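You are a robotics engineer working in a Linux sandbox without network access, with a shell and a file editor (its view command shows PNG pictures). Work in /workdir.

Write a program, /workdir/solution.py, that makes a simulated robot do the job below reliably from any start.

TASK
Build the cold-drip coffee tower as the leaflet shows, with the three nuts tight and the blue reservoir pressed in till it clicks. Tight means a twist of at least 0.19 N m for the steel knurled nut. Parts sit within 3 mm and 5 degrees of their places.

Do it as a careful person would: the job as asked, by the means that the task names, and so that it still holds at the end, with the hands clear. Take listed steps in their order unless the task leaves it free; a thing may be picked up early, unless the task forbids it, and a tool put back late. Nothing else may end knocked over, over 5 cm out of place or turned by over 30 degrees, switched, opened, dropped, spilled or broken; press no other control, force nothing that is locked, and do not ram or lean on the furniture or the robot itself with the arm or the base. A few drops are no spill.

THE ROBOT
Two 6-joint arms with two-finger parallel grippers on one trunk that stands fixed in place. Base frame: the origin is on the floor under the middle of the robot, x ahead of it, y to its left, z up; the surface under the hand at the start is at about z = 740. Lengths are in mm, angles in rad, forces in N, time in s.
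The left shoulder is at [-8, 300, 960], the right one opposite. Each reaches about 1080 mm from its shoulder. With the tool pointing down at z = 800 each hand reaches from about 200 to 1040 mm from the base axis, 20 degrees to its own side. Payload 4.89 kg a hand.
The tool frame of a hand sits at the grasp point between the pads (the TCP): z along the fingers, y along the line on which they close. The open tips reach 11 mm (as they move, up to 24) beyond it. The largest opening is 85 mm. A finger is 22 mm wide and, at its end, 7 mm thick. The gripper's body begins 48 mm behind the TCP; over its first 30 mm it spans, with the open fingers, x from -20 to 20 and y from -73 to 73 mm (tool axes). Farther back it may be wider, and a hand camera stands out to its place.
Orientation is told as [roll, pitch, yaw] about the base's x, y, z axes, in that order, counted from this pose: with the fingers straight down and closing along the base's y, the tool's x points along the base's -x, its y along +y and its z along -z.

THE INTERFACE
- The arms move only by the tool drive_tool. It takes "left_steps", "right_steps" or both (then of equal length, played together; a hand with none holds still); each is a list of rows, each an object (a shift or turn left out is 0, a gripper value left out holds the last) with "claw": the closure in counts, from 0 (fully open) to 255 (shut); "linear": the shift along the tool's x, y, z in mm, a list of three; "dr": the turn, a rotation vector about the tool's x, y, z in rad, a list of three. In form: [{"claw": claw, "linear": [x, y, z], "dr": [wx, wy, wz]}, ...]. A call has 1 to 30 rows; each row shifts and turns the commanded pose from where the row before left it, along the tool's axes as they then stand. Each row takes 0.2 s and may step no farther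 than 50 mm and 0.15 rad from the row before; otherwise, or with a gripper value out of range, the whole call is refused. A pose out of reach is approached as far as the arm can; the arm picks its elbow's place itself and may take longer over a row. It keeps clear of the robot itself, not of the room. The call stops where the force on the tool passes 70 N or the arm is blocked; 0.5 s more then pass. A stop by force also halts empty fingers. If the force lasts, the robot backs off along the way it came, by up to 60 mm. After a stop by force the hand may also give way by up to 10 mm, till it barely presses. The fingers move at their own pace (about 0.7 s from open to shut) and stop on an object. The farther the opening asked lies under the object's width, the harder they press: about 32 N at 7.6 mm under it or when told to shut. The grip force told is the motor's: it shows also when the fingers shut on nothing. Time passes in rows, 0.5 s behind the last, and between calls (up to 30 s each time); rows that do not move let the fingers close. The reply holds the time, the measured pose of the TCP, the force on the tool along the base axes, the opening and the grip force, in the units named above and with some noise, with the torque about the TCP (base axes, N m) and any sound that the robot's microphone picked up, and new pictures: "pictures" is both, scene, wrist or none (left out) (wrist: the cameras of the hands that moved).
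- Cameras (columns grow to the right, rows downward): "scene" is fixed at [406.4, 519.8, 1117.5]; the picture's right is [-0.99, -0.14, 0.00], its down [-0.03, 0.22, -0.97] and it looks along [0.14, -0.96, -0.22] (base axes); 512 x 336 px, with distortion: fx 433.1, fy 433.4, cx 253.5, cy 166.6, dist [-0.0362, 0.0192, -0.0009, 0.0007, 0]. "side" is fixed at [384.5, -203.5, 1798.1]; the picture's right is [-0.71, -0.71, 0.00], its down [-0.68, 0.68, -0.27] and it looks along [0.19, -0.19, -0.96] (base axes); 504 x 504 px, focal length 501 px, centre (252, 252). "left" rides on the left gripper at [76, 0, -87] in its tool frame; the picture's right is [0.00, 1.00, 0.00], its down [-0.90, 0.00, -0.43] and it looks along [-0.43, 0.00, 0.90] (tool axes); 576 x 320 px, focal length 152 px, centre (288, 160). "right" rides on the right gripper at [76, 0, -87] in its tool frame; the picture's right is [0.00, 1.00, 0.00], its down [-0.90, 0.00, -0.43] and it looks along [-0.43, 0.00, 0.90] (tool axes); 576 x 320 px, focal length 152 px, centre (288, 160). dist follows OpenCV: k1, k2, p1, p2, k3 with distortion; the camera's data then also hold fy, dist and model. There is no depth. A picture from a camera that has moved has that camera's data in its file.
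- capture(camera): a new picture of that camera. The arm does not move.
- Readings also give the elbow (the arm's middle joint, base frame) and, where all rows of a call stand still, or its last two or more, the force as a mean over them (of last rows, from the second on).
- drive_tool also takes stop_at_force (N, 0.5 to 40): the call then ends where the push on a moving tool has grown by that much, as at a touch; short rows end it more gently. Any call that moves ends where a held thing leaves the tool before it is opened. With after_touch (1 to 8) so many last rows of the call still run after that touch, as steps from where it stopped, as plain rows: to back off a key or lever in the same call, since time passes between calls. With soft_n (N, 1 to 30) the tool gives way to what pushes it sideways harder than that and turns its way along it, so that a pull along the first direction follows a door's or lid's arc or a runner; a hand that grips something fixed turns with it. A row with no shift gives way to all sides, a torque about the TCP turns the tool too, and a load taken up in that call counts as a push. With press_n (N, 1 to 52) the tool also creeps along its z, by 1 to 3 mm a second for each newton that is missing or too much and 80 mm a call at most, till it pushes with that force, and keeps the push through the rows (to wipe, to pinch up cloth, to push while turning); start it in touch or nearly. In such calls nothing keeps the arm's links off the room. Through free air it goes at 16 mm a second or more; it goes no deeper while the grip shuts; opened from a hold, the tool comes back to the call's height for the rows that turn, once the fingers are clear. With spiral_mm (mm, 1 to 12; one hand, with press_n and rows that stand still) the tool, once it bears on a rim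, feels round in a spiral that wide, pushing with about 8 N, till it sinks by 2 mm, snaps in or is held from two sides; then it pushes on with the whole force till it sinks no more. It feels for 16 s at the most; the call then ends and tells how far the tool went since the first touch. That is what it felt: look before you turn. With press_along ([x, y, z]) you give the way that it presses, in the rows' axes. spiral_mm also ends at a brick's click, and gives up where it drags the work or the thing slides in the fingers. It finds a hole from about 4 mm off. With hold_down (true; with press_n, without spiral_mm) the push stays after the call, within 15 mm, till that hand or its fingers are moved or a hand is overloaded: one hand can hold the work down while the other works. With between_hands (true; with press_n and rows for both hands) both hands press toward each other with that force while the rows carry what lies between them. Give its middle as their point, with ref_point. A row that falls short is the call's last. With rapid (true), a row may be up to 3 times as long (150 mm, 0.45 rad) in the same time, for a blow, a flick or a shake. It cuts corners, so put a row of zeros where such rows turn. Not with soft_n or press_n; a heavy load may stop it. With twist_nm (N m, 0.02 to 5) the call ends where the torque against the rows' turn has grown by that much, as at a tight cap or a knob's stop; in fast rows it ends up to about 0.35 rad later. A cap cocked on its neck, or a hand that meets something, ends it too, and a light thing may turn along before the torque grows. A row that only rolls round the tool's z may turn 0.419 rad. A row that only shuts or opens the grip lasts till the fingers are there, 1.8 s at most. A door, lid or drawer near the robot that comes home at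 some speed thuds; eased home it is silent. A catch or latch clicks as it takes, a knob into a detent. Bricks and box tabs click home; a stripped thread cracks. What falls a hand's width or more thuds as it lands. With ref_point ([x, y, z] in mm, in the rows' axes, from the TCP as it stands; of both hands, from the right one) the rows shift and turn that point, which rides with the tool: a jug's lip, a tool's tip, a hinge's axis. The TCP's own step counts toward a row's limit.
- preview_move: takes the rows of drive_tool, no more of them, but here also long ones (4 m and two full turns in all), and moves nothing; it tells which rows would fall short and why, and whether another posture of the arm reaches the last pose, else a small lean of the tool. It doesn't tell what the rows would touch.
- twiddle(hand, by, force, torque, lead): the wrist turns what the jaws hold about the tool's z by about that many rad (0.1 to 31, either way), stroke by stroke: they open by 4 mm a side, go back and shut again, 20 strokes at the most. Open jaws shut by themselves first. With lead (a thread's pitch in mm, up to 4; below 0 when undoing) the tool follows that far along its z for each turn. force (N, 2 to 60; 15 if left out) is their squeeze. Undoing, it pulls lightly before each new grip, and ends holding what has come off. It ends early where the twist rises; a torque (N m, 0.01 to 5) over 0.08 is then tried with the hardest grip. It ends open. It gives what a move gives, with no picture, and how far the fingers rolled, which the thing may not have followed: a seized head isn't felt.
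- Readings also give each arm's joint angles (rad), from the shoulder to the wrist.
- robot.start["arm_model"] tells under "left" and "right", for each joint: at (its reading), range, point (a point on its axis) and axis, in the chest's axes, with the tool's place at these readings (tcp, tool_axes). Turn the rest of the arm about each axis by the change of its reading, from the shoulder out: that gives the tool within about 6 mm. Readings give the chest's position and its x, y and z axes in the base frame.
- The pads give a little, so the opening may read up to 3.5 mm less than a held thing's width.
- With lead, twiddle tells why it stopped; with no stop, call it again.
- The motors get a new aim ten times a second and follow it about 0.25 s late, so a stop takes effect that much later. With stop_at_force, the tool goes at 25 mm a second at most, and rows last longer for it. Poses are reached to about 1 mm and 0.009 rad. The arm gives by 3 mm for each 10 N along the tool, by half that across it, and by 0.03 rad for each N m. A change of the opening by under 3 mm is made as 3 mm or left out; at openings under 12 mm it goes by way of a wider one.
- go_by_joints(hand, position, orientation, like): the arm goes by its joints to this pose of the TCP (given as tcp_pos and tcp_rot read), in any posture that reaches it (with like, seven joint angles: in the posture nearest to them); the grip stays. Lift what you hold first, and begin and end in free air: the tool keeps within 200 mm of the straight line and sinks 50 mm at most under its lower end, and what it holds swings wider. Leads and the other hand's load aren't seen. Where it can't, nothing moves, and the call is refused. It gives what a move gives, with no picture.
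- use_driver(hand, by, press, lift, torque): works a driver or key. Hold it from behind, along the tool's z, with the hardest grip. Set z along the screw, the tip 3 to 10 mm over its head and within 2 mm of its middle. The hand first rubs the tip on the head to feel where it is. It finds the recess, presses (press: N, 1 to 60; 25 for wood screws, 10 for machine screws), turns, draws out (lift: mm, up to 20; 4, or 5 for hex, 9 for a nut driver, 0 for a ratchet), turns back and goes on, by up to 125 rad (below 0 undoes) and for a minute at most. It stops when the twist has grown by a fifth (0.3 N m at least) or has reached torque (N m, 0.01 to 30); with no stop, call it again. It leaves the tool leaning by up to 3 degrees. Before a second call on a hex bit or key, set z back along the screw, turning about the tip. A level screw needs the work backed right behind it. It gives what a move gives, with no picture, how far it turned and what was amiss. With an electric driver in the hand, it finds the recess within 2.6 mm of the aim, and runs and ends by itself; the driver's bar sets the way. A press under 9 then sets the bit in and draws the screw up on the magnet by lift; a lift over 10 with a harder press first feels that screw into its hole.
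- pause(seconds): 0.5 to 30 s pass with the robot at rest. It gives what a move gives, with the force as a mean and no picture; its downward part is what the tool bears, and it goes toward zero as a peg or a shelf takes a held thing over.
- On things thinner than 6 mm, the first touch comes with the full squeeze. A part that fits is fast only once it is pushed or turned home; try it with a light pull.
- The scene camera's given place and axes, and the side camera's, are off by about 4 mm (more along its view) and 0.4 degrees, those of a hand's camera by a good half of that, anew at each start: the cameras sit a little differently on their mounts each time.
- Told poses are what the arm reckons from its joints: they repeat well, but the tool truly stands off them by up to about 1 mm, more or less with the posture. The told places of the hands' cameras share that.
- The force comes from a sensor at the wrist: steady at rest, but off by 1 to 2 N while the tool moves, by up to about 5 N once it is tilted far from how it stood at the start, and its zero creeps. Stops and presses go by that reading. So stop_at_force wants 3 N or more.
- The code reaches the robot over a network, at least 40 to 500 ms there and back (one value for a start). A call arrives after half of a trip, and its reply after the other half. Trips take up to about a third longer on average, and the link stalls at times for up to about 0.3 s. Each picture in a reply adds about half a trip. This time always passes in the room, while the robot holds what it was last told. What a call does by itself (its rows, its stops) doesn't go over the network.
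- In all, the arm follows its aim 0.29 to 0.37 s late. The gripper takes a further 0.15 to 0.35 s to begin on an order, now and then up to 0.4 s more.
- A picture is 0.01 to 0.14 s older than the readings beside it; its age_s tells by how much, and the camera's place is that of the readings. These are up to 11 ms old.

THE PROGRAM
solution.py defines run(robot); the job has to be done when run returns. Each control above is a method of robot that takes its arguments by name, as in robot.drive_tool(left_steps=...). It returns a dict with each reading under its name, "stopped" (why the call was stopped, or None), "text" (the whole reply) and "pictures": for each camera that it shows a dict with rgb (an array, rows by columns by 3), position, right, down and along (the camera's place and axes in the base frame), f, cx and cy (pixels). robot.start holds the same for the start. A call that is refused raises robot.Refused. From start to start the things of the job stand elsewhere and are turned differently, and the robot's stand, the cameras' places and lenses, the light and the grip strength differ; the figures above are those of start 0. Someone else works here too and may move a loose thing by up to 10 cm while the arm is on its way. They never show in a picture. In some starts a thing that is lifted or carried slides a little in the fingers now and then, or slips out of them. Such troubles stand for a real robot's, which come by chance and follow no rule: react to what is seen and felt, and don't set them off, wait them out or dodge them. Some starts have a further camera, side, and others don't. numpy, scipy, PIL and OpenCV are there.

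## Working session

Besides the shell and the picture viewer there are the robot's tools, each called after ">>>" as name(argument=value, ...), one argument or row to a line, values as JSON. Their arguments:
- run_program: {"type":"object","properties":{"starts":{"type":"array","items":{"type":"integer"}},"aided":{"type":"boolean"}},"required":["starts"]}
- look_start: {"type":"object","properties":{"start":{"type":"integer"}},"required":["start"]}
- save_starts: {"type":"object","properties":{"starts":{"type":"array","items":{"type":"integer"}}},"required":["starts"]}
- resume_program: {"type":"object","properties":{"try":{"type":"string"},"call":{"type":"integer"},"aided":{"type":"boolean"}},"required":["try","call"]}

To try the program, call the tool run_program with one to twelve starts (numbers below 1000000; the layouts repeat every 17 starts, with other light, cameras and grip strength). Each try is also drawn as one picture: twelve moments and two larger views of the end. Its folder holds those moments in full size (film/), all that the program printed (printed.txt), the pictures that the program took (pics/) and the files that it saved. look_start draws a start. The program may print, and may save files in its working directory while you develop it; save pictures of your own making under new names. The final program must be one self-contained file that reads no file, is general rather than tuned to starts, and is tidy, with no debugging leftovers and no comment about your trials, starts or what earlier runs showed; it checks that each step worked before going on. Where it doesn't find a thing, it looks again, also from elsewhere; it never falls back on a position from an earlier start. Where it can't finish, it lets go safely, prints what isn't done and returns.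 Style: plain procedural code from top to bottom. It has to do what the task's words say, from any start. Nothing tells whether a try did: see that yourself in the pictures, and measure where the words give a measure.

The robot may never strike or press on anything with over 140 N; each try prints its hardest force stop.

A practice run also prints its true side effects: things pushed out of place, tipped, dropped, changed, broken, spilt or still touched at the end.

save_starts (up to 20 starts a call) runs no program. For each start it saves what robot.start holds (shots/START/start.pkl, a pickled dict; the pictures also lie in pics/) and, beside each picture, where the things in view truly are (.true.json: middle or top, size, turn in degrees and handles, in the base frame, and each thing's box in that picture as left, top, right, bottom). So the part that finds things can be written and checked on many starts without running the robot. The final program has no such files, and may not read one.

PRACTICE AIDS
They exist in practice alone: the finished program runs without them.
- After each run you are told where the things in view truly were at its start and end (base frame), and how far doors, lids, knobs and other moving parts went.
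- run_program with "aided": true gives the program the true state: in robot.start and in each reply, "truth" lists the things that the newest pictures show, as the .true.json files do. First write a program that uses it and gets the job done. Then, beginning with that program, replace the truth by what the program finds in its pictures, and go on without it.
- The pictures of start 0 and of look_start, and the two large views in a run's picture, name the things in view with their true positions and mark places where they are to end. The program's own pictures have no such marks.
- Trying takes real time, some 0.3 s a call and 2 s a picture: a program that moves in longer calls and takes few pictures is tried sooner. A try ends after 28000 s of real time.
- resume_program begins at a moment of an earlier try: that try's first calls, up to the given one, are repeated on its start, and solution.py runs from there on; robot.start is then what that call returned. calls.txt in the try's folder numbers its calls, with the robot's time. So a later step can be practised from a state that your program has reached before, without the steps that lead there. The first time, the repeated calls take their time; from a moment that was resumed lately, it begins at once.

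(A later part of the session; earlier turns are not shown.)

```bash
cd /workdir && cat src/60_act.py
```

```text
# ---------------------------------------------------------------- taking and putting

def feel_to(job, goal, step, limit, rest=0):
    """Moves toward the goal till the tool meets something; tells whether it did."""
    stopped = drive(job, rows_through(job["aim"], line(job["aim"], goal, step)) + [{}] * rest, stop_at_force=limit)
    note("  feel", np.round(here(job)[:3, 3] - goal[:3, 3], 1), force(job), stopped[:14]) if stopped else None  # dev
    check_grip(job)
    return bool(stopped)


def has_lost_grip(job):
    return job["held"] is not None and not -5.0 < gap(job) - job["held"]["grip"]["width"] < 2.5


def check_grip(job):
    if has_lost_grip(job):
        raise Trouble(f"the {job['held']['kind']} is not between the fingers")


def confirm(job, thing, views):
    """Checks that the newest view shows a thing where it was thought to be; gives the small motion by which it is off."""
    kind, pose, screens = thing["kind"], thing["pose"], screens_of(job, thing)
    resting = at_rest(kind, pose) is not None
    freedom = np.diag([0.7, 0.7, 0.4, 0, 0, 0.01] if resting else [1, 1, 1, 0.02, 0.02, 0.02])
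    near, score = fit(views[-1:], kind, pose, freedom, screens, (3, 2, 2))
    far, far_score = fit(views[-1:], kind, pose, freedom * ([6, 6, 1, 1, 1, 6] if resting else 6), screens, (7, 5, 3, 2))
    match = colour_match(views[-1:], kind, near, screens)
    note(f"  confirm {score:.2f} {far_score:.2f} {match:.2f}", np.round(near[:3, 3] - pose[:3, 3], 1), *[np.round(far[:3, 3] - pose[:3, 3], 1)] * int(far_score > score + 0.05))  # dev
    if score + 0.5 * match < 0.72 * job["sharpness"] or (far_score > score + 0.14 and differs(kind, near, far) > 3.5):
        raise Trouble(f"the {kind} is not where it was")
    return fit(views, kind, pose, freedom, screens, (3, 2, 2))[0] @ np.linalg.inv(pose)


def check_way_up(job, thing, views):
    """A squat part looks much the same either way up, so that is checked from close by."""
    kind, pose = thing["kind"], thing["pose"]
    if kind in SQUAT and abs(pose[2, 2]) > 0.999:
        fits = [fit(views, kind, guess, SLIDING, screens_of(job, thing), (4, 3, 2)) for guess in (pose, upended(kind, pose))]
        note("  way up", round(pose[2, 2]), *[f"{score:.2f}" for _, score in fits])  # dev
        if fits[1][1] > fits[0][1] + (-0.04 if kind == "nut" and pose[2, 2] > 0 else 0.06):
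            thing["pose"], job["unsure"] = fits[1][0], None
            raise Trouble(f"the {kind} stands the other way up")


def pinched(kind, in_tool):
    """A thing's pose in the tool once the pads have centred it and turned it flat against themselves."""
    if kind in STEPS:
        middle, axis = middle_of(kind, in_tool), unit(in_tool[:3, 2] * [1, 0, 1])
    else:
        middle, axis = carry(in_tool, [45, 0, 6]), unit(in_tool[:3, 2] * [1, 0, 1])
    side = np.array([0, np.sign(in_tool[1, 1]), 0])
    axes = np.stack([np.cross(side, axis), side, axis], 1)
    return frame(middle * [1, 0, 1] - axes @ carry(np.linalg.inv(in_tool), middle), axes)


def reach_for(job, thing, grip, hold):
    """Brings the open fingers round a thing, looking at it twice on the way; gives the motion by which it was off."""
    kind, tool = thing["kind"], hold["pose"] @ grip["tool"]
    outside = shifted(tool, -hold["back"] * tool[:3, 2])
    travel(job, shifted(outside, hold["rise"] * UP), rest=2, opening=hold["opening"])
    views = [look(job)]
    if feel_to(job, shifted(confirm(job, thing, views) @ outside, (25 if hold["back"] else 45) * UP), 5, 6):
        raise Trouble(f"something is in the way to the {kind}")
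    views.append(look(job))
    check_way_up(job, thing, views)
    motion = confirm(job, thing, views)
    thing["pose"] = motion @ thing["pose"]
    if any(feel_to(job, motion @ goal, 4, 5) for goal in [outside] * bool(hold["back"]) + [tool]):
        if apart(here(job), motion @ tool)[0] > 2.5:
            raise Trouble(f"the fingers met something at the {kind}")
        move(job, shifted(here(job), 1.2 * UP))
    return motion


def pick_up(job, thing, grip, hold):
    """Grips a thing and lifts it; the opening, the force and a picture tell whether that worked."""
    kind, motion = thing["kind"], reach_for(job, thing, grip, hold)
    before = here(job)
    drive(job, [{"claw": 255}])
    in_tool = pinched(kind, np.linalg.inv(before) @ motion @ hold["pose"])
    thing.update(grip=grip, taken=dict(hold, tool=before), gripped=in_tool, in_tool=in_tool)
    job["held"] = thing
    note(f"  grip gap {gap(job):.1f} of {grip['width']}", force(job))  # dev
    check_grip(job)
    if feel_to(job, nudged(job, 10 * UP), 2.5, 15):
        move(job, before)
        let_go(job, hold["opening"])
        raise Trouble(f"the {kind} does not come free")
    dev_drop(job, hold)  # dev
    move(job, nudged(job, (hold["rise"] - 9) * UP), 14, rest=2)
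    if see_in_hand(job, [look(job)], 1.0) < 0.45 * job["sharpness"] and len(job["failed"]) < 2:
        raise Trouble(f"the {kind} does not show between the fingers as it should")


def between_pads(held, tool):
    return carry(tool, [0, 0, finger_tip(held["grip"]["width"]) - 8])


def held_poses(held, tool, views, doubt):
    """The poses that a held thing may have, fitted to the views: as last seen, as first gripped, then slid, swung and upended."""
    kind, pose, (x, y, z) = held["kind"], tool @ held["in_tool"], tool[:3, :3].T
    pads = between_pads(held, tool)

    def fitted(guess, shift, angle, reaches, slide=np.zeros(3)):
        lever = pads - middle_of(kind, guess)
        freedom = [np.r_[way, 0, 0, 0] for way in (shift * x, 0.15 * y, shift * z, slide)] \
            + [np.r_[np.cross(lever, axis), axis] for axis in (angle * y, 0.002 * x, 0.002 * z)]
        return fit(views, kind, guess, np.array(freedom), (), reaches)

    swing = 0.015 if kind == "sleeve" else 0.005
    yield fitted(pose, 0.6 * doubt, swing * doubt, (3, 2, 2))
    yield fitted(tool @ held["gripped"], 0.6 * doubt, swing * doubt, (3, 2, 2))
    pad_face = pads + np.array([across * x + along * z for across in range(-11, 12, 2) for along in range(-30, 9, 2)])
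    down, first_down = (unit(way - y * (way @ y)) for way in (-UP, -tool[:3, :3] @ held["taken"]["tool"][2, :3]))
    sideways = np.cross(y, down)
    for way, farthest in [(down, 70), (first_down, 30 * (down @ first_down < 0.95)), (sideways, 12), (-sideways, 12)]:
        for slid in (shifted(pose, length * way) for length in range(2, farthest, 3)):
            if min(distance_to(solid, pad_face).min() for solid in solids_at(kind, slid)) < 1.5:
                yield fitted(slid, 0.5, 1.5 * swing, (3, 2, 2), 1.5 * way)
    for angle in (-0.3, -0.18, -0.08, 0, 0.08, 0.18, 0.3):
        yield fitted(frame(pads, turn(angle * y)) @ shifted(pose, -pads), 0.7, 0.04, (4, 3, 2))
    if kind in SQUAT:
        yield fitted(upended(kind, pose), 0.7, swing, (3, 2, 2))


def unlikeliness(kind, pads, known, pose):
    """How much has to speak for a held thing having shifted from a known pose to this one; its weight mostly takes it down."""
    distance, angle = apart(frame(pads), pose @ np.linalg.inv(known) @ frame(pads))
    sideways = angle < 0.05 and unit(middle_of(kind, pose) - middle_of(kind, known))[2] > -0.6
    return 0.07 + 0.0023 * min(distance, 30) + 0.28 * min(angle, 0.35) * (kind != "plate") + 0.035 * sideways


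def see_in_hand(job, views, doubt=0.4):
    """Corrects how the held thing sits between the fingers, and tells how well its edges then match the views."""
    check_grip(job)
    held, tool = job["held"], here(job)
    kind, pads, views = held["kind"], between_pads(held, tool), [dict(view, pose=tool @ job["mount"]) for view in views]
    poses, scores = zip(*held_poses(held, tool, views, doubt))
    by_colour = 0.12 if MADE_OF[kind] == "glass" else 0 if MADE_OF[kind] in PALE else 0.32
    matches = scores + by_colour * np.array([colour_match(views, kind, pose, []) for pose in poses])
    shown = np.array([in_sight(views[-1], outline(kind, pose, views[-1]["pose"][:3, 3])[0], []).sum() for pose in poses])
    evidence = shown / (shown + 10) * (matches - 0.65 * matches.max())
    evidence[1:] -= [0.02] + [min(unlikeliness(kind, pads, known, pose) for known in poses[:2]) for pose in poses[2:]]
    best = np.argmax(evidence)
    note(f"  in hand {scores[0]:.2f}", np.round(poses[0][:3, 3] - (tool @ held["in_tool"])[:3, 3], 1), *[f"-> #{best} +{evidence[best] - evidence[0]:.2f} {np.round(poses[best][:3, 3] - poses[0][:3, 3], 1)} a{apart(poses[best], poses[0])[1]:.2f}"] * int(best > 0))  # dev
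    held["in_tool"] = np.linalg.inv(tool) @ poses[best]
    return scores[best]


def tool_for(job, pose):
    """The pose of the tool that brings the held thing to this pose, as it now sits in the fingers."""
    held = job["held"]
    tool = pose @ np.linalg.inv(held["in_tool"])
    room = room_for(way_out(tool, 0, 60), held["grip"]["width"] + WIDER_TO_LET_GO, surroundings(job, [held], True))
    if room.min() < LEAST_ROOM - 2:
        raise Trouble(f"the {held['kind']} has shifted so that the hand has no room")
    return tool


def seen_seat(job, step, views):
    """The seat where these views show it, which makes up for what the arm is off by in this posture."""
    motion, score = fit_tower(job, views, 1.2, 0.01, (4, 3, 2))
    mouth = carry(seat_of(job, step), step["entry"] * UP)
    seen = carry(motion, mouth)
    if score < 0.65 * job["sharpness"] or np.linalg.norm(seen - mouth) > 3.5:
        return None
    receiver = receiver_of(job, step)
    if receiver["kind"] != "tower":
        guess, screens = motion @ receiver["pose"], solids_for(thing for thing in built(job) if thing is not receiver)
        views = [past_load(job, view) for view in views]
        pose, score = fit(views, receiver["kind"], guess, np.diag([0.7, 0.7, 0.4, 0, 0, 0]), screens, (3, 2))
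        note(f"  receiver {score:.2f}", np.round(pose[:3, 3] - guess[:3, 3], 1))  # dev
        seen += pose[:3, 3] - guess[:3, 3]
    shift_tower(job, motion)
    return frame(seen - step["entry"] * UP, tower_pose(job)[:3, :3])


def rise_clear(job, limit=None, also=()):
    """Goes straight up till the fingers are free to open and shut; with a force limit, it tells whether it got stuck."""
    balls = carried_balls(job) if job["held"] else np.concatenate([hand_balls(85), hand_balls(40), hand_balls(0)])
    column = [nudged(job, height * UP) for height in range(0, 400, 10)]
    rooms = clearance(column, balls, solids_of(job) + list(also))
    top = column[np.argmax(rooms >= min(12, rooms.max()))] if rooms.max() > 0 else column[0]
    return feel_to(job, top, 5, limit) if limit else move(job, top, 12)


def find_tower_again(job):
    """Seeks the tower from so high up that it cannot be hit, wherever it may have been pushed."""
    job["tower_in_doubt"] = True
    rise_clear(job, 12)
    motion, score = locate_tower(job, look_around(job, carry(tower_pose(job), 60 * UP), 3), 330)
    if score > 0.55 * job["sharpness"] and differs("tower", tower_pose(job), motion @ tower_pose(job)) > 3:
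        shift_tower(job, motion)
    job["tower_in_doubt"] = False


def let_go(job, opening, back=0):
    """Opens the fingers and draws them off the thing."""
    held = job["held"]
    held["pose"] = here(job) @ held["in_tool"]
    job["held"] = None
    set_opening(job, opening)
    if back:
        feel_to(job, nudged(job, -back * here(job)[:3, 2]), 5, 10)
    note(f"  opened {gap(job):.1f}", force(job))  # dev
    feel_to(job, nudged(job, 20 * UP), 4, 10)


def held_at(job):
    """Where the foot of the held thing is."""
    return (here(job) @ job["held"]["in_tool"])[:3, 3]


def aim_for(job, foot):
    """The commanded pose that takes the foot of the held thing to this point, without a turn."""
    return frame(foot - held_at(job) + here(job)[:3, 3], job["aim"][:3, :3])


def explains_heights(offsets, landings):
    """How well each place of the hole explains the heights of the landings, on a flat rim or on one with a bevel."""
    distances = np.linalg.norm((offsets[..., None, :] - landings)[..., :2], axis=-1)
    misses = [np.array(landings)[:, 2] - slope * np.minimum(distances, 2.4) for slope in (0, 1.1)]
    return sum(np.prod((1 + (miss - miss.mean(-1, keepdims=True)) ** 2) ** -2.5, -1) for miss in misses)


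def enter(job, step, seat):
    """Lowers the held thing past the rim that takes it; each landing on the rim rules out the places round it."""
    held, mouth, sink = job["held"], carry(seat, step["entry"] * UP), min(step["entry"] / 2, 4.0)
    offsets, landings = floor_grid((-8, -8), (8.1, 8.1), 0.25) * [1, 1, 0], []
    along_view = unit((mouth - (here(job) @ CAMERA)[:3, 3]) * [1, 1, 0])
    belief = (1 + (offsets @ along_view / 3.0) ** 2 + (offsets @ np.cross(UP, along_view) / 1.6) ** 2) ** -2.5
    for attempt in range(24):
        hope = belief * explains_heights(offsets, landings) if landings else belief
        offset = offsets.reshape(-1, 3)[np.argmax(gaussian_filter(hope, 2.5))]
        follow(job, [aim_for(job, [*(mouth + offset)[:2], held_at(job)[2]])])
        touched = feel_to(job, aim_for(job, mouth + offset - (sink + 1.5) * UP), 0.8, step["poke"])
        landed = held_at(job) - mouth
        note("  poke", np.round([landed @ along_view, landed @ np.cross(UP, along_view), landed[2]], 1))  # dev
        if not touched or landed[2] < -sink:
            return
        landings.append(landed)
        for place, doubt in ((landed * [1, 1, 0], 0.85), (offset, 0.4)):
            belief *= 1 - doubt * np.exp(-(np.linalg.norm(offsets - place, axis=-1) / 0.9) ** 4)
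        if landed[2] > 3:
            felt, landings = np.linalg.inv(here(job)) @ shifted(here(job) @ held["in_tool"], -landed[2] * UP), []
            held.update(gripped=felt, in_tool=felt)
        move(job, nudged(job, max(3.5 - landed[2], 3.5) * UP), rest=1)
        if attempt % 4 == 3 or landed[2] > 3:
            see_in_hand(job, [look(job)], 0.2)
    raise Trouble(f"the {held['kind']} finds no way in")


def lower_to(job, step, seat, unloaded):
    """Lowers the held thing bit by bit till it rests; it gives way to pushes from the side, and is wiggled where it catches."""
    wiggles, caught = 0, None
    while wiggles < 26:
        left = held_at(job)[2] - seat[2, 3]
        quick = left > 7 and not wiggles
        stroke = min(left - 4, 25) if quick else min(left + 6, 12)
        touched = feel_to(job, nudged(job, -stroke * UP), 3 if quick else 1, 4.5, rest=2)
        if touched:
            drive(job, [{}] * 2)
        push, now = (force(job) - unloaded) * [1, 1, 0], held_at(job)[2] - seat[2, 3]
        note(f"  down {now:.1f}" + "T" * touched, *[np.round(push[:2], 1)] * int(np.linalg.norm(push) > 0.8))  # dev
        near_enough = 2.5 if wiggles < 4 else 40 if step["kind"] == "sleeve" else min(step["entry"] - 3, 12)
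        if now < -5 or (touched and now < near_enough and np.linalg.norm(push) < 2.5):
            return
        if not touched or not wiggles or now < caught[1] - 2:
            wiggles, caught = 0, (job["aim"], now)
        if np.linalg.norm(push) > 0.8:
            move(job, nudged(job, unit(push) * min(0.35 * np.linalg.norm(push), 1.2)))
            caught = (job["aim"], now)
        if touched:
            wiggles += 1
            foot, side = held_at(job), spun(frame(), 137 * wiggles)[:3, 0] * (0.5 + 0.035 * wiggles)
            twist = turn((0.006 + 0.0004 * wiggles) * (wiggles % 3 - 1) * (wiggles > 3) * (step["kind"] == "plate") * UP)
            follow(job, [nudged(job, 2 * UP), frame(foot + side + 2 * UP, twist) @ shifted(caught[0], -foot)])
    raise Trouble(f"the {step['kind']} does not go down")


def aside(job, tool):
    """A pose beside this one from which much of the tower shows past the hand and its load."""
    poses = [shifted(tool, 60 * way + height * UP) for way in ring(0) for height in (0, 30)]
    view, counts = past_load(job, job["view"]), []
    for pose, room in zip(poses, clearance(poses, carried_balls(job, unseen_sag(job)), solids_of(job))):
        eye = pose @ job["mount"]
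        points = outline("tower", tower_pose(job), eye[:3, 3])[0]
        counts.append((room > 13) * in_sight(dict(view, pose=eye), points, []).sum() / np.linalg.norm(eye[:3, 3] - points.mean(0)))
    return poses[np.argmax(counts)] if max(counts) else tool


def hover(job, step, hold):
    """Brings the held thing over its seat, and gives the pose in which it is to be let go, as that is seen from there."""
    placing = frame(step["fall"] * UP) @ hold["turned"]
    for _ in range(2):
        travel(job, aside(job, shifted(tool_for(job, seat_of(job, step) @ placing), hold["rise"] * UP)), rest=2)
        views = [look(job)]
        see_in_hand(job, views)
        seat = seen_seat(job, step, views)
        if seat is not None:
            tool = tool_for(job, seat @ placing)
            travel(job, shifted(tool, hold["rise"] * UP))
            if feel_to(job, shifted(tool, (step["entry"] - step["fall"] + 14) * UP), 5, 6, rest=2):
                raise Trouble("something is in the way to the seat")
            views.append(look(job))
            see_in_hand(job, views)
            seat = seen_seat(job, step, views)
        if seat is not None:
            return seat @ placing
        find_tower_again(job)
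        measure_tower(job)
    raise Trouble("the tower is not seen where it should be")


def insert(job, step, hold):
    """Carries the held thing to its seat on the tower and lowers it till it rests there."""
    goal = hover(job, step, hold)
    seat, tool = shifted(goal, -step["fall"] * UP), tool_for(job, goal)
    if step["kind"] == "nut" and tool[2, 2] > -0.995:
        raise Trouble("the nut is askew in the fingers")
    move(job, shifted(tool, (held_at(job)[2] - goal[2, 3]) * UP), rest=3)
    unloaded = force(job)
    enter(job, step, seat)
    if step["fall"]:
        feel_to(job, nudged(job, (goal[2, 3] - held_at(job)[2]) * UP), 3, 5)
    else:
        lower_to(job, step, seat, unloaded)
    note("  seat", np.round(held_at(job) - seat[:3, 3], 1))  # dev


def twiddle(job, by, **options):
    """Turns the held nut by about this angle; tells why that was stopped, if it was."""
    job["reply"] = job["robot"].twiddle(hand="right", by=by, force=15, lead=np.copysign(1.25, by), **options)
    job["aim"] = here(job)
    note("  twiddle", np.round(here(job)[:3, 3], 1), job["reply"]["stopped"], job["reply"].get("fingers rolled"), job["reply"].get("heard"), gap(job))  # dev
    return job["reply"]["stopped"]


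def screw_down(job):
    """Runs the nut down its thread till it is tight; one that binds early is taken off again."""
    rolled, stopped = 0.0, None
    while not stopped and rolled < 60:
        stopped = twiddle(job, 31, torque=NUT_TORQUE)
        rolled += max(abs(job["reply"]["fingers rolled"]), 1)
    if stopped and "torque asked" in stopped and rolled > 25:
        return
    while stopped and rolled > -10 and not twiddle(job, -31):
        rolled -= max(abs(job["reply"]["fingers rolled"]), 1)
    drive(job, [{"claw": 255}])
    raise Trouble("the nut does not screw down")


def press_home(job):
    """Presses the reservoir into the dripper till it is heard to snap in."""
    down = (here(job)[:3, :3].T @ -UP).tolist()
    for options in ({"press_n": 32}, {"press_n": 36, "spiral_mm": 3}, {"press_n": 45}):
        if "snap" in job["heard"] or "click" in job["heard"]:
            return
        drive(job, [{}] * 10, press_along=down, **options)
        job["aim"] = here(job)
        note("  press", np.round(here(job)[:3, 3], 1), job["reply"]["stopped"], force(job), job["heard"])  # dev
    if "snap" not in job["heard"] and "click" not in job["heard"]:
        raise Trouble("the reservoir does not click in")
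```

```bash
cd /workdir && cat src/70_run.py src/55_choose.py
```

```text
# ---------------------------------------------------------------- the job

FASTENINGS = {"nut": screw_down, "reservoir": press_home}


def set_down(job, hold):
    """Puts the held thing down on the bench."""
    held = job["held"]
    travel(job, shifted(hold["pose"] @ np.linalg.inv(held["in_tool"]), hold["rise"] * UP), rest=2)
    see_in_hand(job, [look(job)])
    tool = tool_for(job, hold["pose"])
    if not feel_to(job, shifted(tool, 6 * UP), 5, 5):
        feel_to(job, shifted(tool, -6 * UP), 1.0, 3.5)
    let_go(job, hold["opening"], hold["back"])
    rise_clear(job)
    held.update(pose=hold["pose"], inspected=abs(hold["pose"][2, 2]) > 0.999)


def push_free(job, thing):
    """Shoves a thing that cannot be gripped where it is."""
    start, end = plan_push(job, thing)
    note("push", thing["kind"], np.round(start[:3, 3]), np.round(end[:3, 3] - start[:3, 3]), np.round(start[:3, 2], 2))  # dev
    travel(job, shifted(start, rise_to_safety(start, hand_balls(0)) * UP), opening=0)
    if not feel_to(job, start, 5, 5):
        feel_to(job, end, 3, 8)
        feel_to(job, between(job["aim"], start, 0.1), 3, 8)
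    rise_clear(job, 10)


def free_hand(job):
    """Brings the hand up out of trouble, and puts down what it still holds."""
    held = job["held"]
    if has_lost_grip(job):
        job.update(held=None, unsure=held_at(job))
        forget(job, [held])
        set_opening(job, held["grip"]["width"] + WIDER_TO_LET_GO)
    if rise_clear(job, 12) and job["held"]:
        let_go(job, held["grip"]["width"] + WIDER_TO_LET_GO)
        forget(job, [held])
        rise_clear(job, 12)
    if job["tower_in_doubt"]:
        find_tower_again(job)
    if job["held"]:
        world, grip = surroundings(job, [held]), dict(held["grip"], tool=np.linalg.inv(held["in_tool"]))
        holds = (best_hold(held["kind"], pose, grip, WIDER_TO_TAKE, world) for pose in parking_poses(job, held))
        set_down(job, next(filter(None, holds), dict(held["taken"], pose=held["taken"]["tool"] @ held["in_tool"])))


def home_of(job, step):
    """Where a step's part ends up."""
    return shifted(seat_of(job, step), (NUT_HOME - step["height"]) * UP * (step["kind"] == "nut"))


def ways_to_sit(step, home):
    """How a step's part may sit on the tower: at its place, higher up, or cocked on a rim.

    With each pose comes how far its tilt may be off, and by how much it has to show better than the first."""
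    kind = step["kind"]
    for height in np.arange(0, step["entry"] + 15, 6):
        yield shifted(home, height * UP), 0.03, 0.06 * (height > 0)
    for way in ring(0) if kind in STEPS and kind != "filter" and step["rod"] is None else ():
        pivot = carry(home, step["entry"] * UP) + max(STEPS[kind])[0] * way
        yield frame(pivot, turn(0.16 * np.cross(UP, way))) @ shifted(home, -pivot), 0.05, 0.16 if MADE_OF[kind] in PALE else 0.08


def seek_on_tower(job, step, views):
    """Seeks a step's part at its place and round it; gives it as a fitted thing or a loose one, or else None.

    It has to show about as well as the tower does, or somewhat less if it was felt to sit or lies behind glass."""
    kind, home = step["kind"], home_of(job, step)
    part, screens = {"kind": kind, "pose": home, "placed": True}, screens_of(job, {"kind": kind})
    motion, tower_score = max((fit_tower(dict(job, things=job["things"] + added), views, 1.5, 0.01, (4, 3, 2))
                               for added in ([part], [])), key=lambda result: result[1])
    fits = []
    for guess, tilt, margin in ways_to_sit(step, motion @ home):
        pose, score = fit(views, kind, guess, np.diag([1, 1, 1.5, tilt, tilt, 0.005]), screens, (4, 3, 2))
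        fits.append((pose, score + 0.5 * colour_match(views, kind, pose, screens), margin))
    pose, score, _ = max(fits, key=lambda result: result[1] - result[2])
    note(f"  seen {fits[0][1]:.2f} rest {max(s for _, s, _ in fits[1:]):.2f}", np.round(pose[:3, 3] - (motion @ home)[:3, 3], 1), round(differs(kind, pose, motion @ home), 1), f"tilt {np.degrees(np.arccos(min(pose[2, 2], 1))):.1f}")  # dev
    yardstick = max(tower_score, 0.6 * job["sharpness"])
    in_place = differs(kind, pose, motion @ home) < 3.5 and pose[2, 2] > np.cos(np.radians(5))
    if in_place and (job["fastened"] or kind not in FASTENINGS):
        if score < yardstick * (0.7 if job["fastened"] else 0.8 if kind == "filter" else 1.0):
            return None
        shift_tower(job, motion)
        note("  seated", true_offset(job, dict(part, pose=home_of(job, step))))  # dev
        return dict(part, pose=home_of(job, step))
    return {"kind": kind, "pose": pose, "score": score, "inspected": True} if score > 1.1 * yardstick else None


def look_again(job, step):
    """Looks where something went wrong; tells whether the step's part has ended up in its place all the same."""
    kind, spot = step["kind"], job["unsure"]
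    if np.linalg.norm((spot - tower_pose(job)[:3, 3])[:2]) < 110:
        views = measure_tower(job)
        part = kind in missing(job) and seek_on_tower(job, step, views + look_around(job, middle_of(kind, home_of(job, step)), 3))
        if part:
            job["things"].append(part)
            return "placed" in part
    search_near(job, spot)
    return False


def fit_part(job, step, plan):
    """Takes the held part to its seat, fastens it and lets go; tells whether it is then seen there."""
    thing, seat = job["held"], seat_of(job, step)
    job.update(heard="", unsure=seat[:3, 3], fastened=False)
    insert(job, step, plan["put"])
    if step["kind"] in FASTENINGS:
        FASTENINGS[step["kind"]](job)
    job["fastened"] = True
    forget(job, [thing])
    let_go(job, max(plan["put"]["opening"], gap(job)))
    rise_clear(job, also=solids_at(step["kind"], home_of(job, step)))
    set_opening(job, 85)
    part = seek_on_tower(job, step, [look(job)]) or {}
    job["things"] += [part] * ("placed" in part)
    return "placed" in part


def make_move(job, step):
    """Makes the next move toward a step; tells whether the step is done."""
    kind = step["kind"]
    if not any(thing["kind"] == kind for thing in loose_parts(job)):
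        find_missing(job, [kind])
    if not any(thing["kind"] == kind for thing in loose_parts(job)):
        job["unsure"] = seat_of(job, step)[:3, 3]
        raise Trouble(f"no {kind} is to be found")
    thing, plan, final = choose_move(job, step)
    job["unsure"] = middle_of(thing["kind"], thing["pose"])
    if not thing.get("inspected") and (not plan or thing["score"] < GOOD_MATCH or thing["pose"][2, 2] < 0.999):
        return False
    if not plan:
        job["failed"].clear()
        push_free(job, thing)
        return False
    note(thing["kind"], "final" if final else "park", plan["grip"]["lean"], f"{plan['take']['room']:.0f}/{plan['put']['room']:.0f}", np.round(thing["pose"][:3, 3]), f"tilt {np.degrees(np.arccos(min(thing['pose'][2, 2], 1))):.0f} t={job['reply']['time']:.0f}")  # dev
    job["failed"].append((thing["kind"], plan["grip"]["lean"]))
    pick_up(job, thing, plan["grip"], plan["take"])
    job["failed"].clear()
    if final:
        return fit_part(job, step, plan)
    set_down(job, plan["put"])
    job["unsure"] = None
    return False


def do_step(job, step):
    """Works at a step till it is seen to be done. After each trouble it looks again, after every third at the whole bench."""
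    job.update(unsure=None, fastened=False, failed=[])
    troubles, upset = 0, False
    if step["kind"] == "plate":
        measure_tower(job)
    for _ in range(24):
        try:
            if upset:
                free_hand(job)
            if upset and troubles % 3 == 0:
                survey(job)
            upset = False
            if job["unsure"] is not None and look_again(job, step):
                return
            job["unsure"] = None
            if make_move(job, step):
                return
        except (Trouble, ValueError, job["robot"].Refused) as trouble:
            print(f"{step['kind']}: {trouble}")
            dev_trouble(job)  # dev
            troubles, upset = troubles + 1, True
            if troubles > 9:
                break
    raise Trouble(f"the {step['kind']} could not be fitted")


def move_left_hand_aside(robot):
    start = tool_pose(robot.start, "left")
    raised = frame([*start[:2, 3], max(start[2, 3], 1100)], start[:3, :3])
    rows = rows_through(start, line(start, raised, 45) + line(raised, frame([450, 250, 1300], start[:3, :3]), 45))
    for first in range(0, len(rows), 30):
        robot.drive_tool(left_steps=rows[first:first + 30])


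def run(robot):
    """Finds the kit, works through the leaflet, and takes the hand clear."""
    job = {"robot": robot, "reply": robot.start, "aim": tool_pose(robot.start), "things": [], "held": None, "heard": "",
           "tower_in_doubt": False}
    done = 0
    try:
        move_left_hand_aside(robot)
        first_survey(job)
        find_missing(job, KIT)
        for step in LEAFLET:
            do_step(job, step)
            done += 1
        print("The tower is built.")
    except (Trouble, ValueError, robot.Refused) as trouble:
        print(f"Giving up: {trouble}. Not fitted: {', '.join(step['kind'] for step in LEAFLET[done:])}.")
    try:
        if job["things"]:
            free_hand(job)
            travel(job, frame(job["home"] + [-110, -160, 300], tool_axes(0, 0)))
    except (Trouble, ValueError, robot.Refused) as trouble:
        print(f"The hand could not be cleared: {trouble}")


# ---------------------------------------------------------------- choosing what to move

def step_for(kind, onto, height, entry, rod=None, fall=0, poke=3):
    """A part, the kind of thing that takes it, its height over the table, and how far above that it enters.

    It may go on one of the rods, be let go a little above its seat, or need a firmer poke (N) to enter."""
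    return {"kind": kind, "onto": onto, "height": height, "entry": entry, "rod": rod, "fall": fall, "poke": poke}


LEAFLET = [step_for("carafe", "tower", 14, 8)] \
    + [step_for("sleeve", "tower", 22, ROD_TOP - 22, rod) for rod in range(3)] \
    + [step_for("plate", "tower", 106, ROD_TOP - 106), step_for("cylinder", "plate", 102, 16),
       step_for("filter", "cylinder", 122, 42, fall=8), step_for("spreader", "cylinder", 157.5, 6.5)] \
    + [step_for("sleeve", "tower", 118, ROD_TOP - 118, rod) for rod in range(3)] \
    + [step_for("plate", "tower", 202, ROD_TOP - 202)] \
    + [step_for("nut", "tower", ROD_TOP - 5.5, 5.5, rod, poke=5) for rod in range(3)] \
    + [step_for("dripper", "plate", 190, 13), step_for("reservoir", "dripper", 220, 12, poke=10),
       step_for("cover", "reservoir", 291.5, 6.5)]
NUT_HOME, NUT_TORQUE = 214.0, 0.3
SHOVE = 55.0


def receiver_of(job, step):
    return [thing for thing in built(job) if thing["kind"] == step["onto"]][-1]


def seat_of(job, step):
    place = receiver_of(job, step)["pose"] @ (frame() if step["rod"] is None else ARMS[step["rod"]])
    return frame([*place[:2, 3], TABLE + step["height"]], tower_pose(job)[:3, :3])


def ways_to_put(job, step):
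    """A function that gives the hold at a step's seat for each grip. A nut has to be held along its axis."""
    kind, seat = step["kind"], shifted(seat_of(job, step), step["fall"] * UP)
    holds = holds_at(kind, seat, WIDER_TO_LET_GO, surroundings(job), 230 if kind == "carafe" else step["entry"] + 22)
    return lambda grip: None if kind == "nut" and grip["lean"] else holds(grip)


def ways_to_take(job, thing, tight, without=()):
    """A function that gives the hold on a thing for each grip. In a tight place it tries narrower and slanted ones.

    Grips at a lean that has failed again and again are left out."""
    kind, pose, world = thing["kind"], thing["pose"], surroundings(job, [thing, *without], tight)
    straight = holds_at(kind, pose, WIDER_IF_TIGHT if tight else WIDER_TO_TAKE, world)
    slanted = holds_at(kind, pose, 20, world, skews=(-25, 25))

    def hold(grip):
        if job["failed"].count((kind, grip["lean"])) > 1 + tight:
            return None
        return straight(grip) or (slanted(grip) if tight and abs(pose[2, 2]) < 0.7 else None)
    return hold


def free_spots(job, thing):
    """Places on the bench with the most room round them, and well away from the wall and the front edge."""
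    spots = floor_grid(job["home"][:2] + [BENCH_FRONT + 70, WALL + 120], job["home"][:2] + [LEAFLET_FOOT - 60, 170], 15)
    spots = spots[on_bench(job["home"], spots)]
    firm, loose = surroundings(job, [thing])
    room = np.min([distance_to(solid, spots + 10 * UP) for solid in firm[1:] + loose], 0)
    roomy_from = np.maximum(job["home"][:2] + [BENCH_FRONT + 190, WALL + 240], [430, -np.inf])
    worth = np.minimum(room, 110) - np.maximum(roomy_from - spots[:, :2], 0) @ [0.7, 0.5] \
        - 1000 * (room < (80 if thing["kind"] == "plate" else 50))
    chosen = []
    for index in np.argsort(-worth):
        if worth[index] > -500 and len(chosen) < 4 and all(np.linalg.norm(spots[index] - spot) > 70 for spot in chosen):
            chosen.append(spots[index])
    return chosen


def parking_poses(job, thing):
    """Steady poses for a thing on free parts of the bench: upright ones first, then lying ones.

    A squat part that stood on its head is laid on its side from a little above, as the fingers reach the bench first."""
    kind, spots = thing["kind"], free_spots(job, thing)
    above = 4 if kind in SQUAT and thing["pose"][2, 2] < -0.9 else 0
    upright = [spun(frame(), yaw) for yaw in range(0, 120 if kind == "plate" else 1, 30) if kind not in ("dripper", "reservoir")]
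    lying = [spun(frame(), yaw) @ frame(axes=turn([0, tilt, 0]))
             for tilt in resting_tilts(kind) if np.sin(tilt) > 0.95 for yaw in range(0, 360, 45)]
    return [shifted(pose, spot - [*middle_of(kind, pose)[:2], lowest(kind, pose) - height])
            for poses, height in ((upright, 0), (lying, above)) for spot in spots for pose in poses]


def plan_parking(job, thing, take, onward=None):
    """A move to a free place from which the thing can go on to its seat, or else can be gripped most nearly from its top."""
    kind, world = thing["kind"], surroundings(job, [thing])
    grips, stopgaps = [grip for grip in grips_for(kind) if take(grip)], []
    later_grips = [grip for grip in grips_for(kind) if grips and onward and onward(grip)]
    for pose in parking_poses(job, thing) if grips else ():
        holds = holds_at(kind, pose, WIDER_TO_TAKE, world)
        plan = plan_move(grips, take, holds)
        if plan and (not onward or any(map(holds, later_grips))):
            return plan
        if plan:
            steep_first = sorted(grips_for(kind), key=lambda grip: abs(grip["lean"]))
            stopgaps.append((next(abs(grip["lean"]) for grip in steep_first if holds(grip)), plan))
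    return min(stopgaps, key=lambda stopgap: stopgap[0])[1] if stopgaps else None


def things_on(job, thing):
    """The loose parts that lie on this one or lean on it."""
    lifted, middle = solids_at(thing["kind"], shifted(thing["pose"], 6 * UP)), middle_of(thing["kind"], thing["pose"])
    return [other for other in others(loose_parts(job), [thing]) if middle_of(other["kind"], other["pose"])[2] > middle[2]
            and min(distance_to(solid, carry(other["pose"], skin_points(other["kind"]))).min() for solid in lifted) < 0]


def in_the_way(job, thing, tight):
    """The loose parts that keep the hand from a thing."""
    parts = others(loose_parts(job), [thing])
    take = ways_to_take(job, thing, tight, parts)
    for grip in filter(take, grips_for(thing["kind"])):
        way = way_out(take(grip)["pose"] @ grip["tool"], take(grip)["back"], take(grip)["rise"])
        balls = hand_balls(round(take(grip)["opening"]))
        near = [part for part in parts if clearance(way, balls, solids_for([part])).min() < LEAST_ROOM]
        if len(near) == 1:
            yield near[0]
            parts = others(parts, near)


def choose_move(job, step):
    """The next move toward a step: the thing to take, the plan for it if any, and whether it goes to its seat."""
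    kind, put = step["kind"], ways_to_put(job, step)
    things = sorted((thing for thing in loose_parts(job) if thing["kind"] == kind), key=lambda thing: -thing["score"])
    bare = [thing for thing in things if not things_on(job, thing)]
    for tight in (False, True):
        takes, best = [ways_to_take(job, thing, tight) for thing in bare], None
        for thing, take in zip(bare, takes):
            plan = not (best and best[1]["worth"] > 11) and plan_move(grips_for(kind), take, put)
            if plan and (not best or plan["worth"] > best[1]["worth"]):
                best = thing, plan, True
        if best:
            return best
        for thing, take in zip(bare, takes):
            plan = plan_parking(job, thing, take, put)
            if plan:
                return thing, plan, False
        for thing in things:
            for other in things_on(job, thing) or in_the_way(job, thing, tight):
                plan = plan_parking(job, other, ways_to_take(job, other, tight))
                if plan:
                    return other, plan, False
    return (things_on(job, things[0]) or things)[0], None, False


def shoves(job, thing, solids):
    """The ways to shove a thing toward free room, the best first: where it is met, the way off it there, the shove."""
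    kind, pose = thing["kind"], thing["pose"]
    skin, middle = carry(pose, skin_points(kind)), middle_of(kind, pose)
    ends = carry(pose, np.outer([0, STEPS[kind][-1][2]], UP)) if kind in STEPS and abs(pose[2, 2]) < 0.7 else []
    points = np.array([[*point[:2], skin[:, 2].min()] for point in [middle, *ends]])
    solids = [solid for solid in solids if distance_to(solid, points[0] - 2 * UP) > 1]

    def freedom(shift):
        x, y, _ = (points + shift - job["home"]).T
        room = np.min([distance_to(solid, points + shift + 8 * UP) for solid in solids], 0)
        return np.mean(np.minimum(room, 30) + 0.2 * np.minimum(y - WALL, 200) + np.minimum(x - BENCH_FRONT, 50))

    found = [(points[0], -way, SHOVE * way) for way in ring(12)]
    for end in points[1:]:
        out = unit(end - points[0])
        found += [(end, out, -SHOVE * turn(angle * UP) @ out) for angle in (0, 0.3, -0.3, 0.6, -0.6)]
    found = [(spot, out, shove) for spot, out, shove in found if freedom(shove) > freedom(0 * UP) + 1
             and min(distance_to(solid, skin + share * shove).min() for solid in solids for share in (0.3, 0.6, 1)) > -1]
    return sorted(found, key=lambda stroke: -freedom(stroke[2]))


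def plan_push(job, thing):
    """The start and the end of a stroke by which the shut fingers shove a thing toward free room."""
    world, own, balls = surroundings(job, [thing], True), solids_for([thing]), hand_balls(0)
    slants = [tool_axes(yaw, lean) for lean in (0, 25, -25, 45, -45, 60) for yaw in range(0, 360, 30)]
    for (spot, out, shove), side, axes in product(shoves(job, thing, world[0] + world[1]), (0, 6, -6), slants):
        hand = balls[:, :3] @ axes.T
        low = hand[:, 2] - balls[:, 3]
        origin = spot + side * np.cross(UP, out) - [*hand[low < low.min() + 7, :2].mean(0), low.min() - 3]
        backs = np.arange(6, 110, 3)[:, None] * out
        gaps = np.min([distance_to(solid, origin + hand + backs[:, None]) - balls[:, 3] for solid in own], (0, 2))
        start = frame(origin + backs[np.argmax(gaps > 3.5)], axes)
        end, rise = shifted(start, shove), rise_to_safety(start, balls)
        if room_for([start, end], 0, world).min() >= LEAST_ROOM and clearance(way_out(start, 0, rise), balls, own).min() > 2 \
                and room_for(way_out(start, 0, rise) + line(start, end) + way_out(end, 0, rise), 0, world).min() >= LEAST_ROOM:
            return start, end
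    raise Trouble(f"the fingers cannot get at the {thing['kind']}")
```

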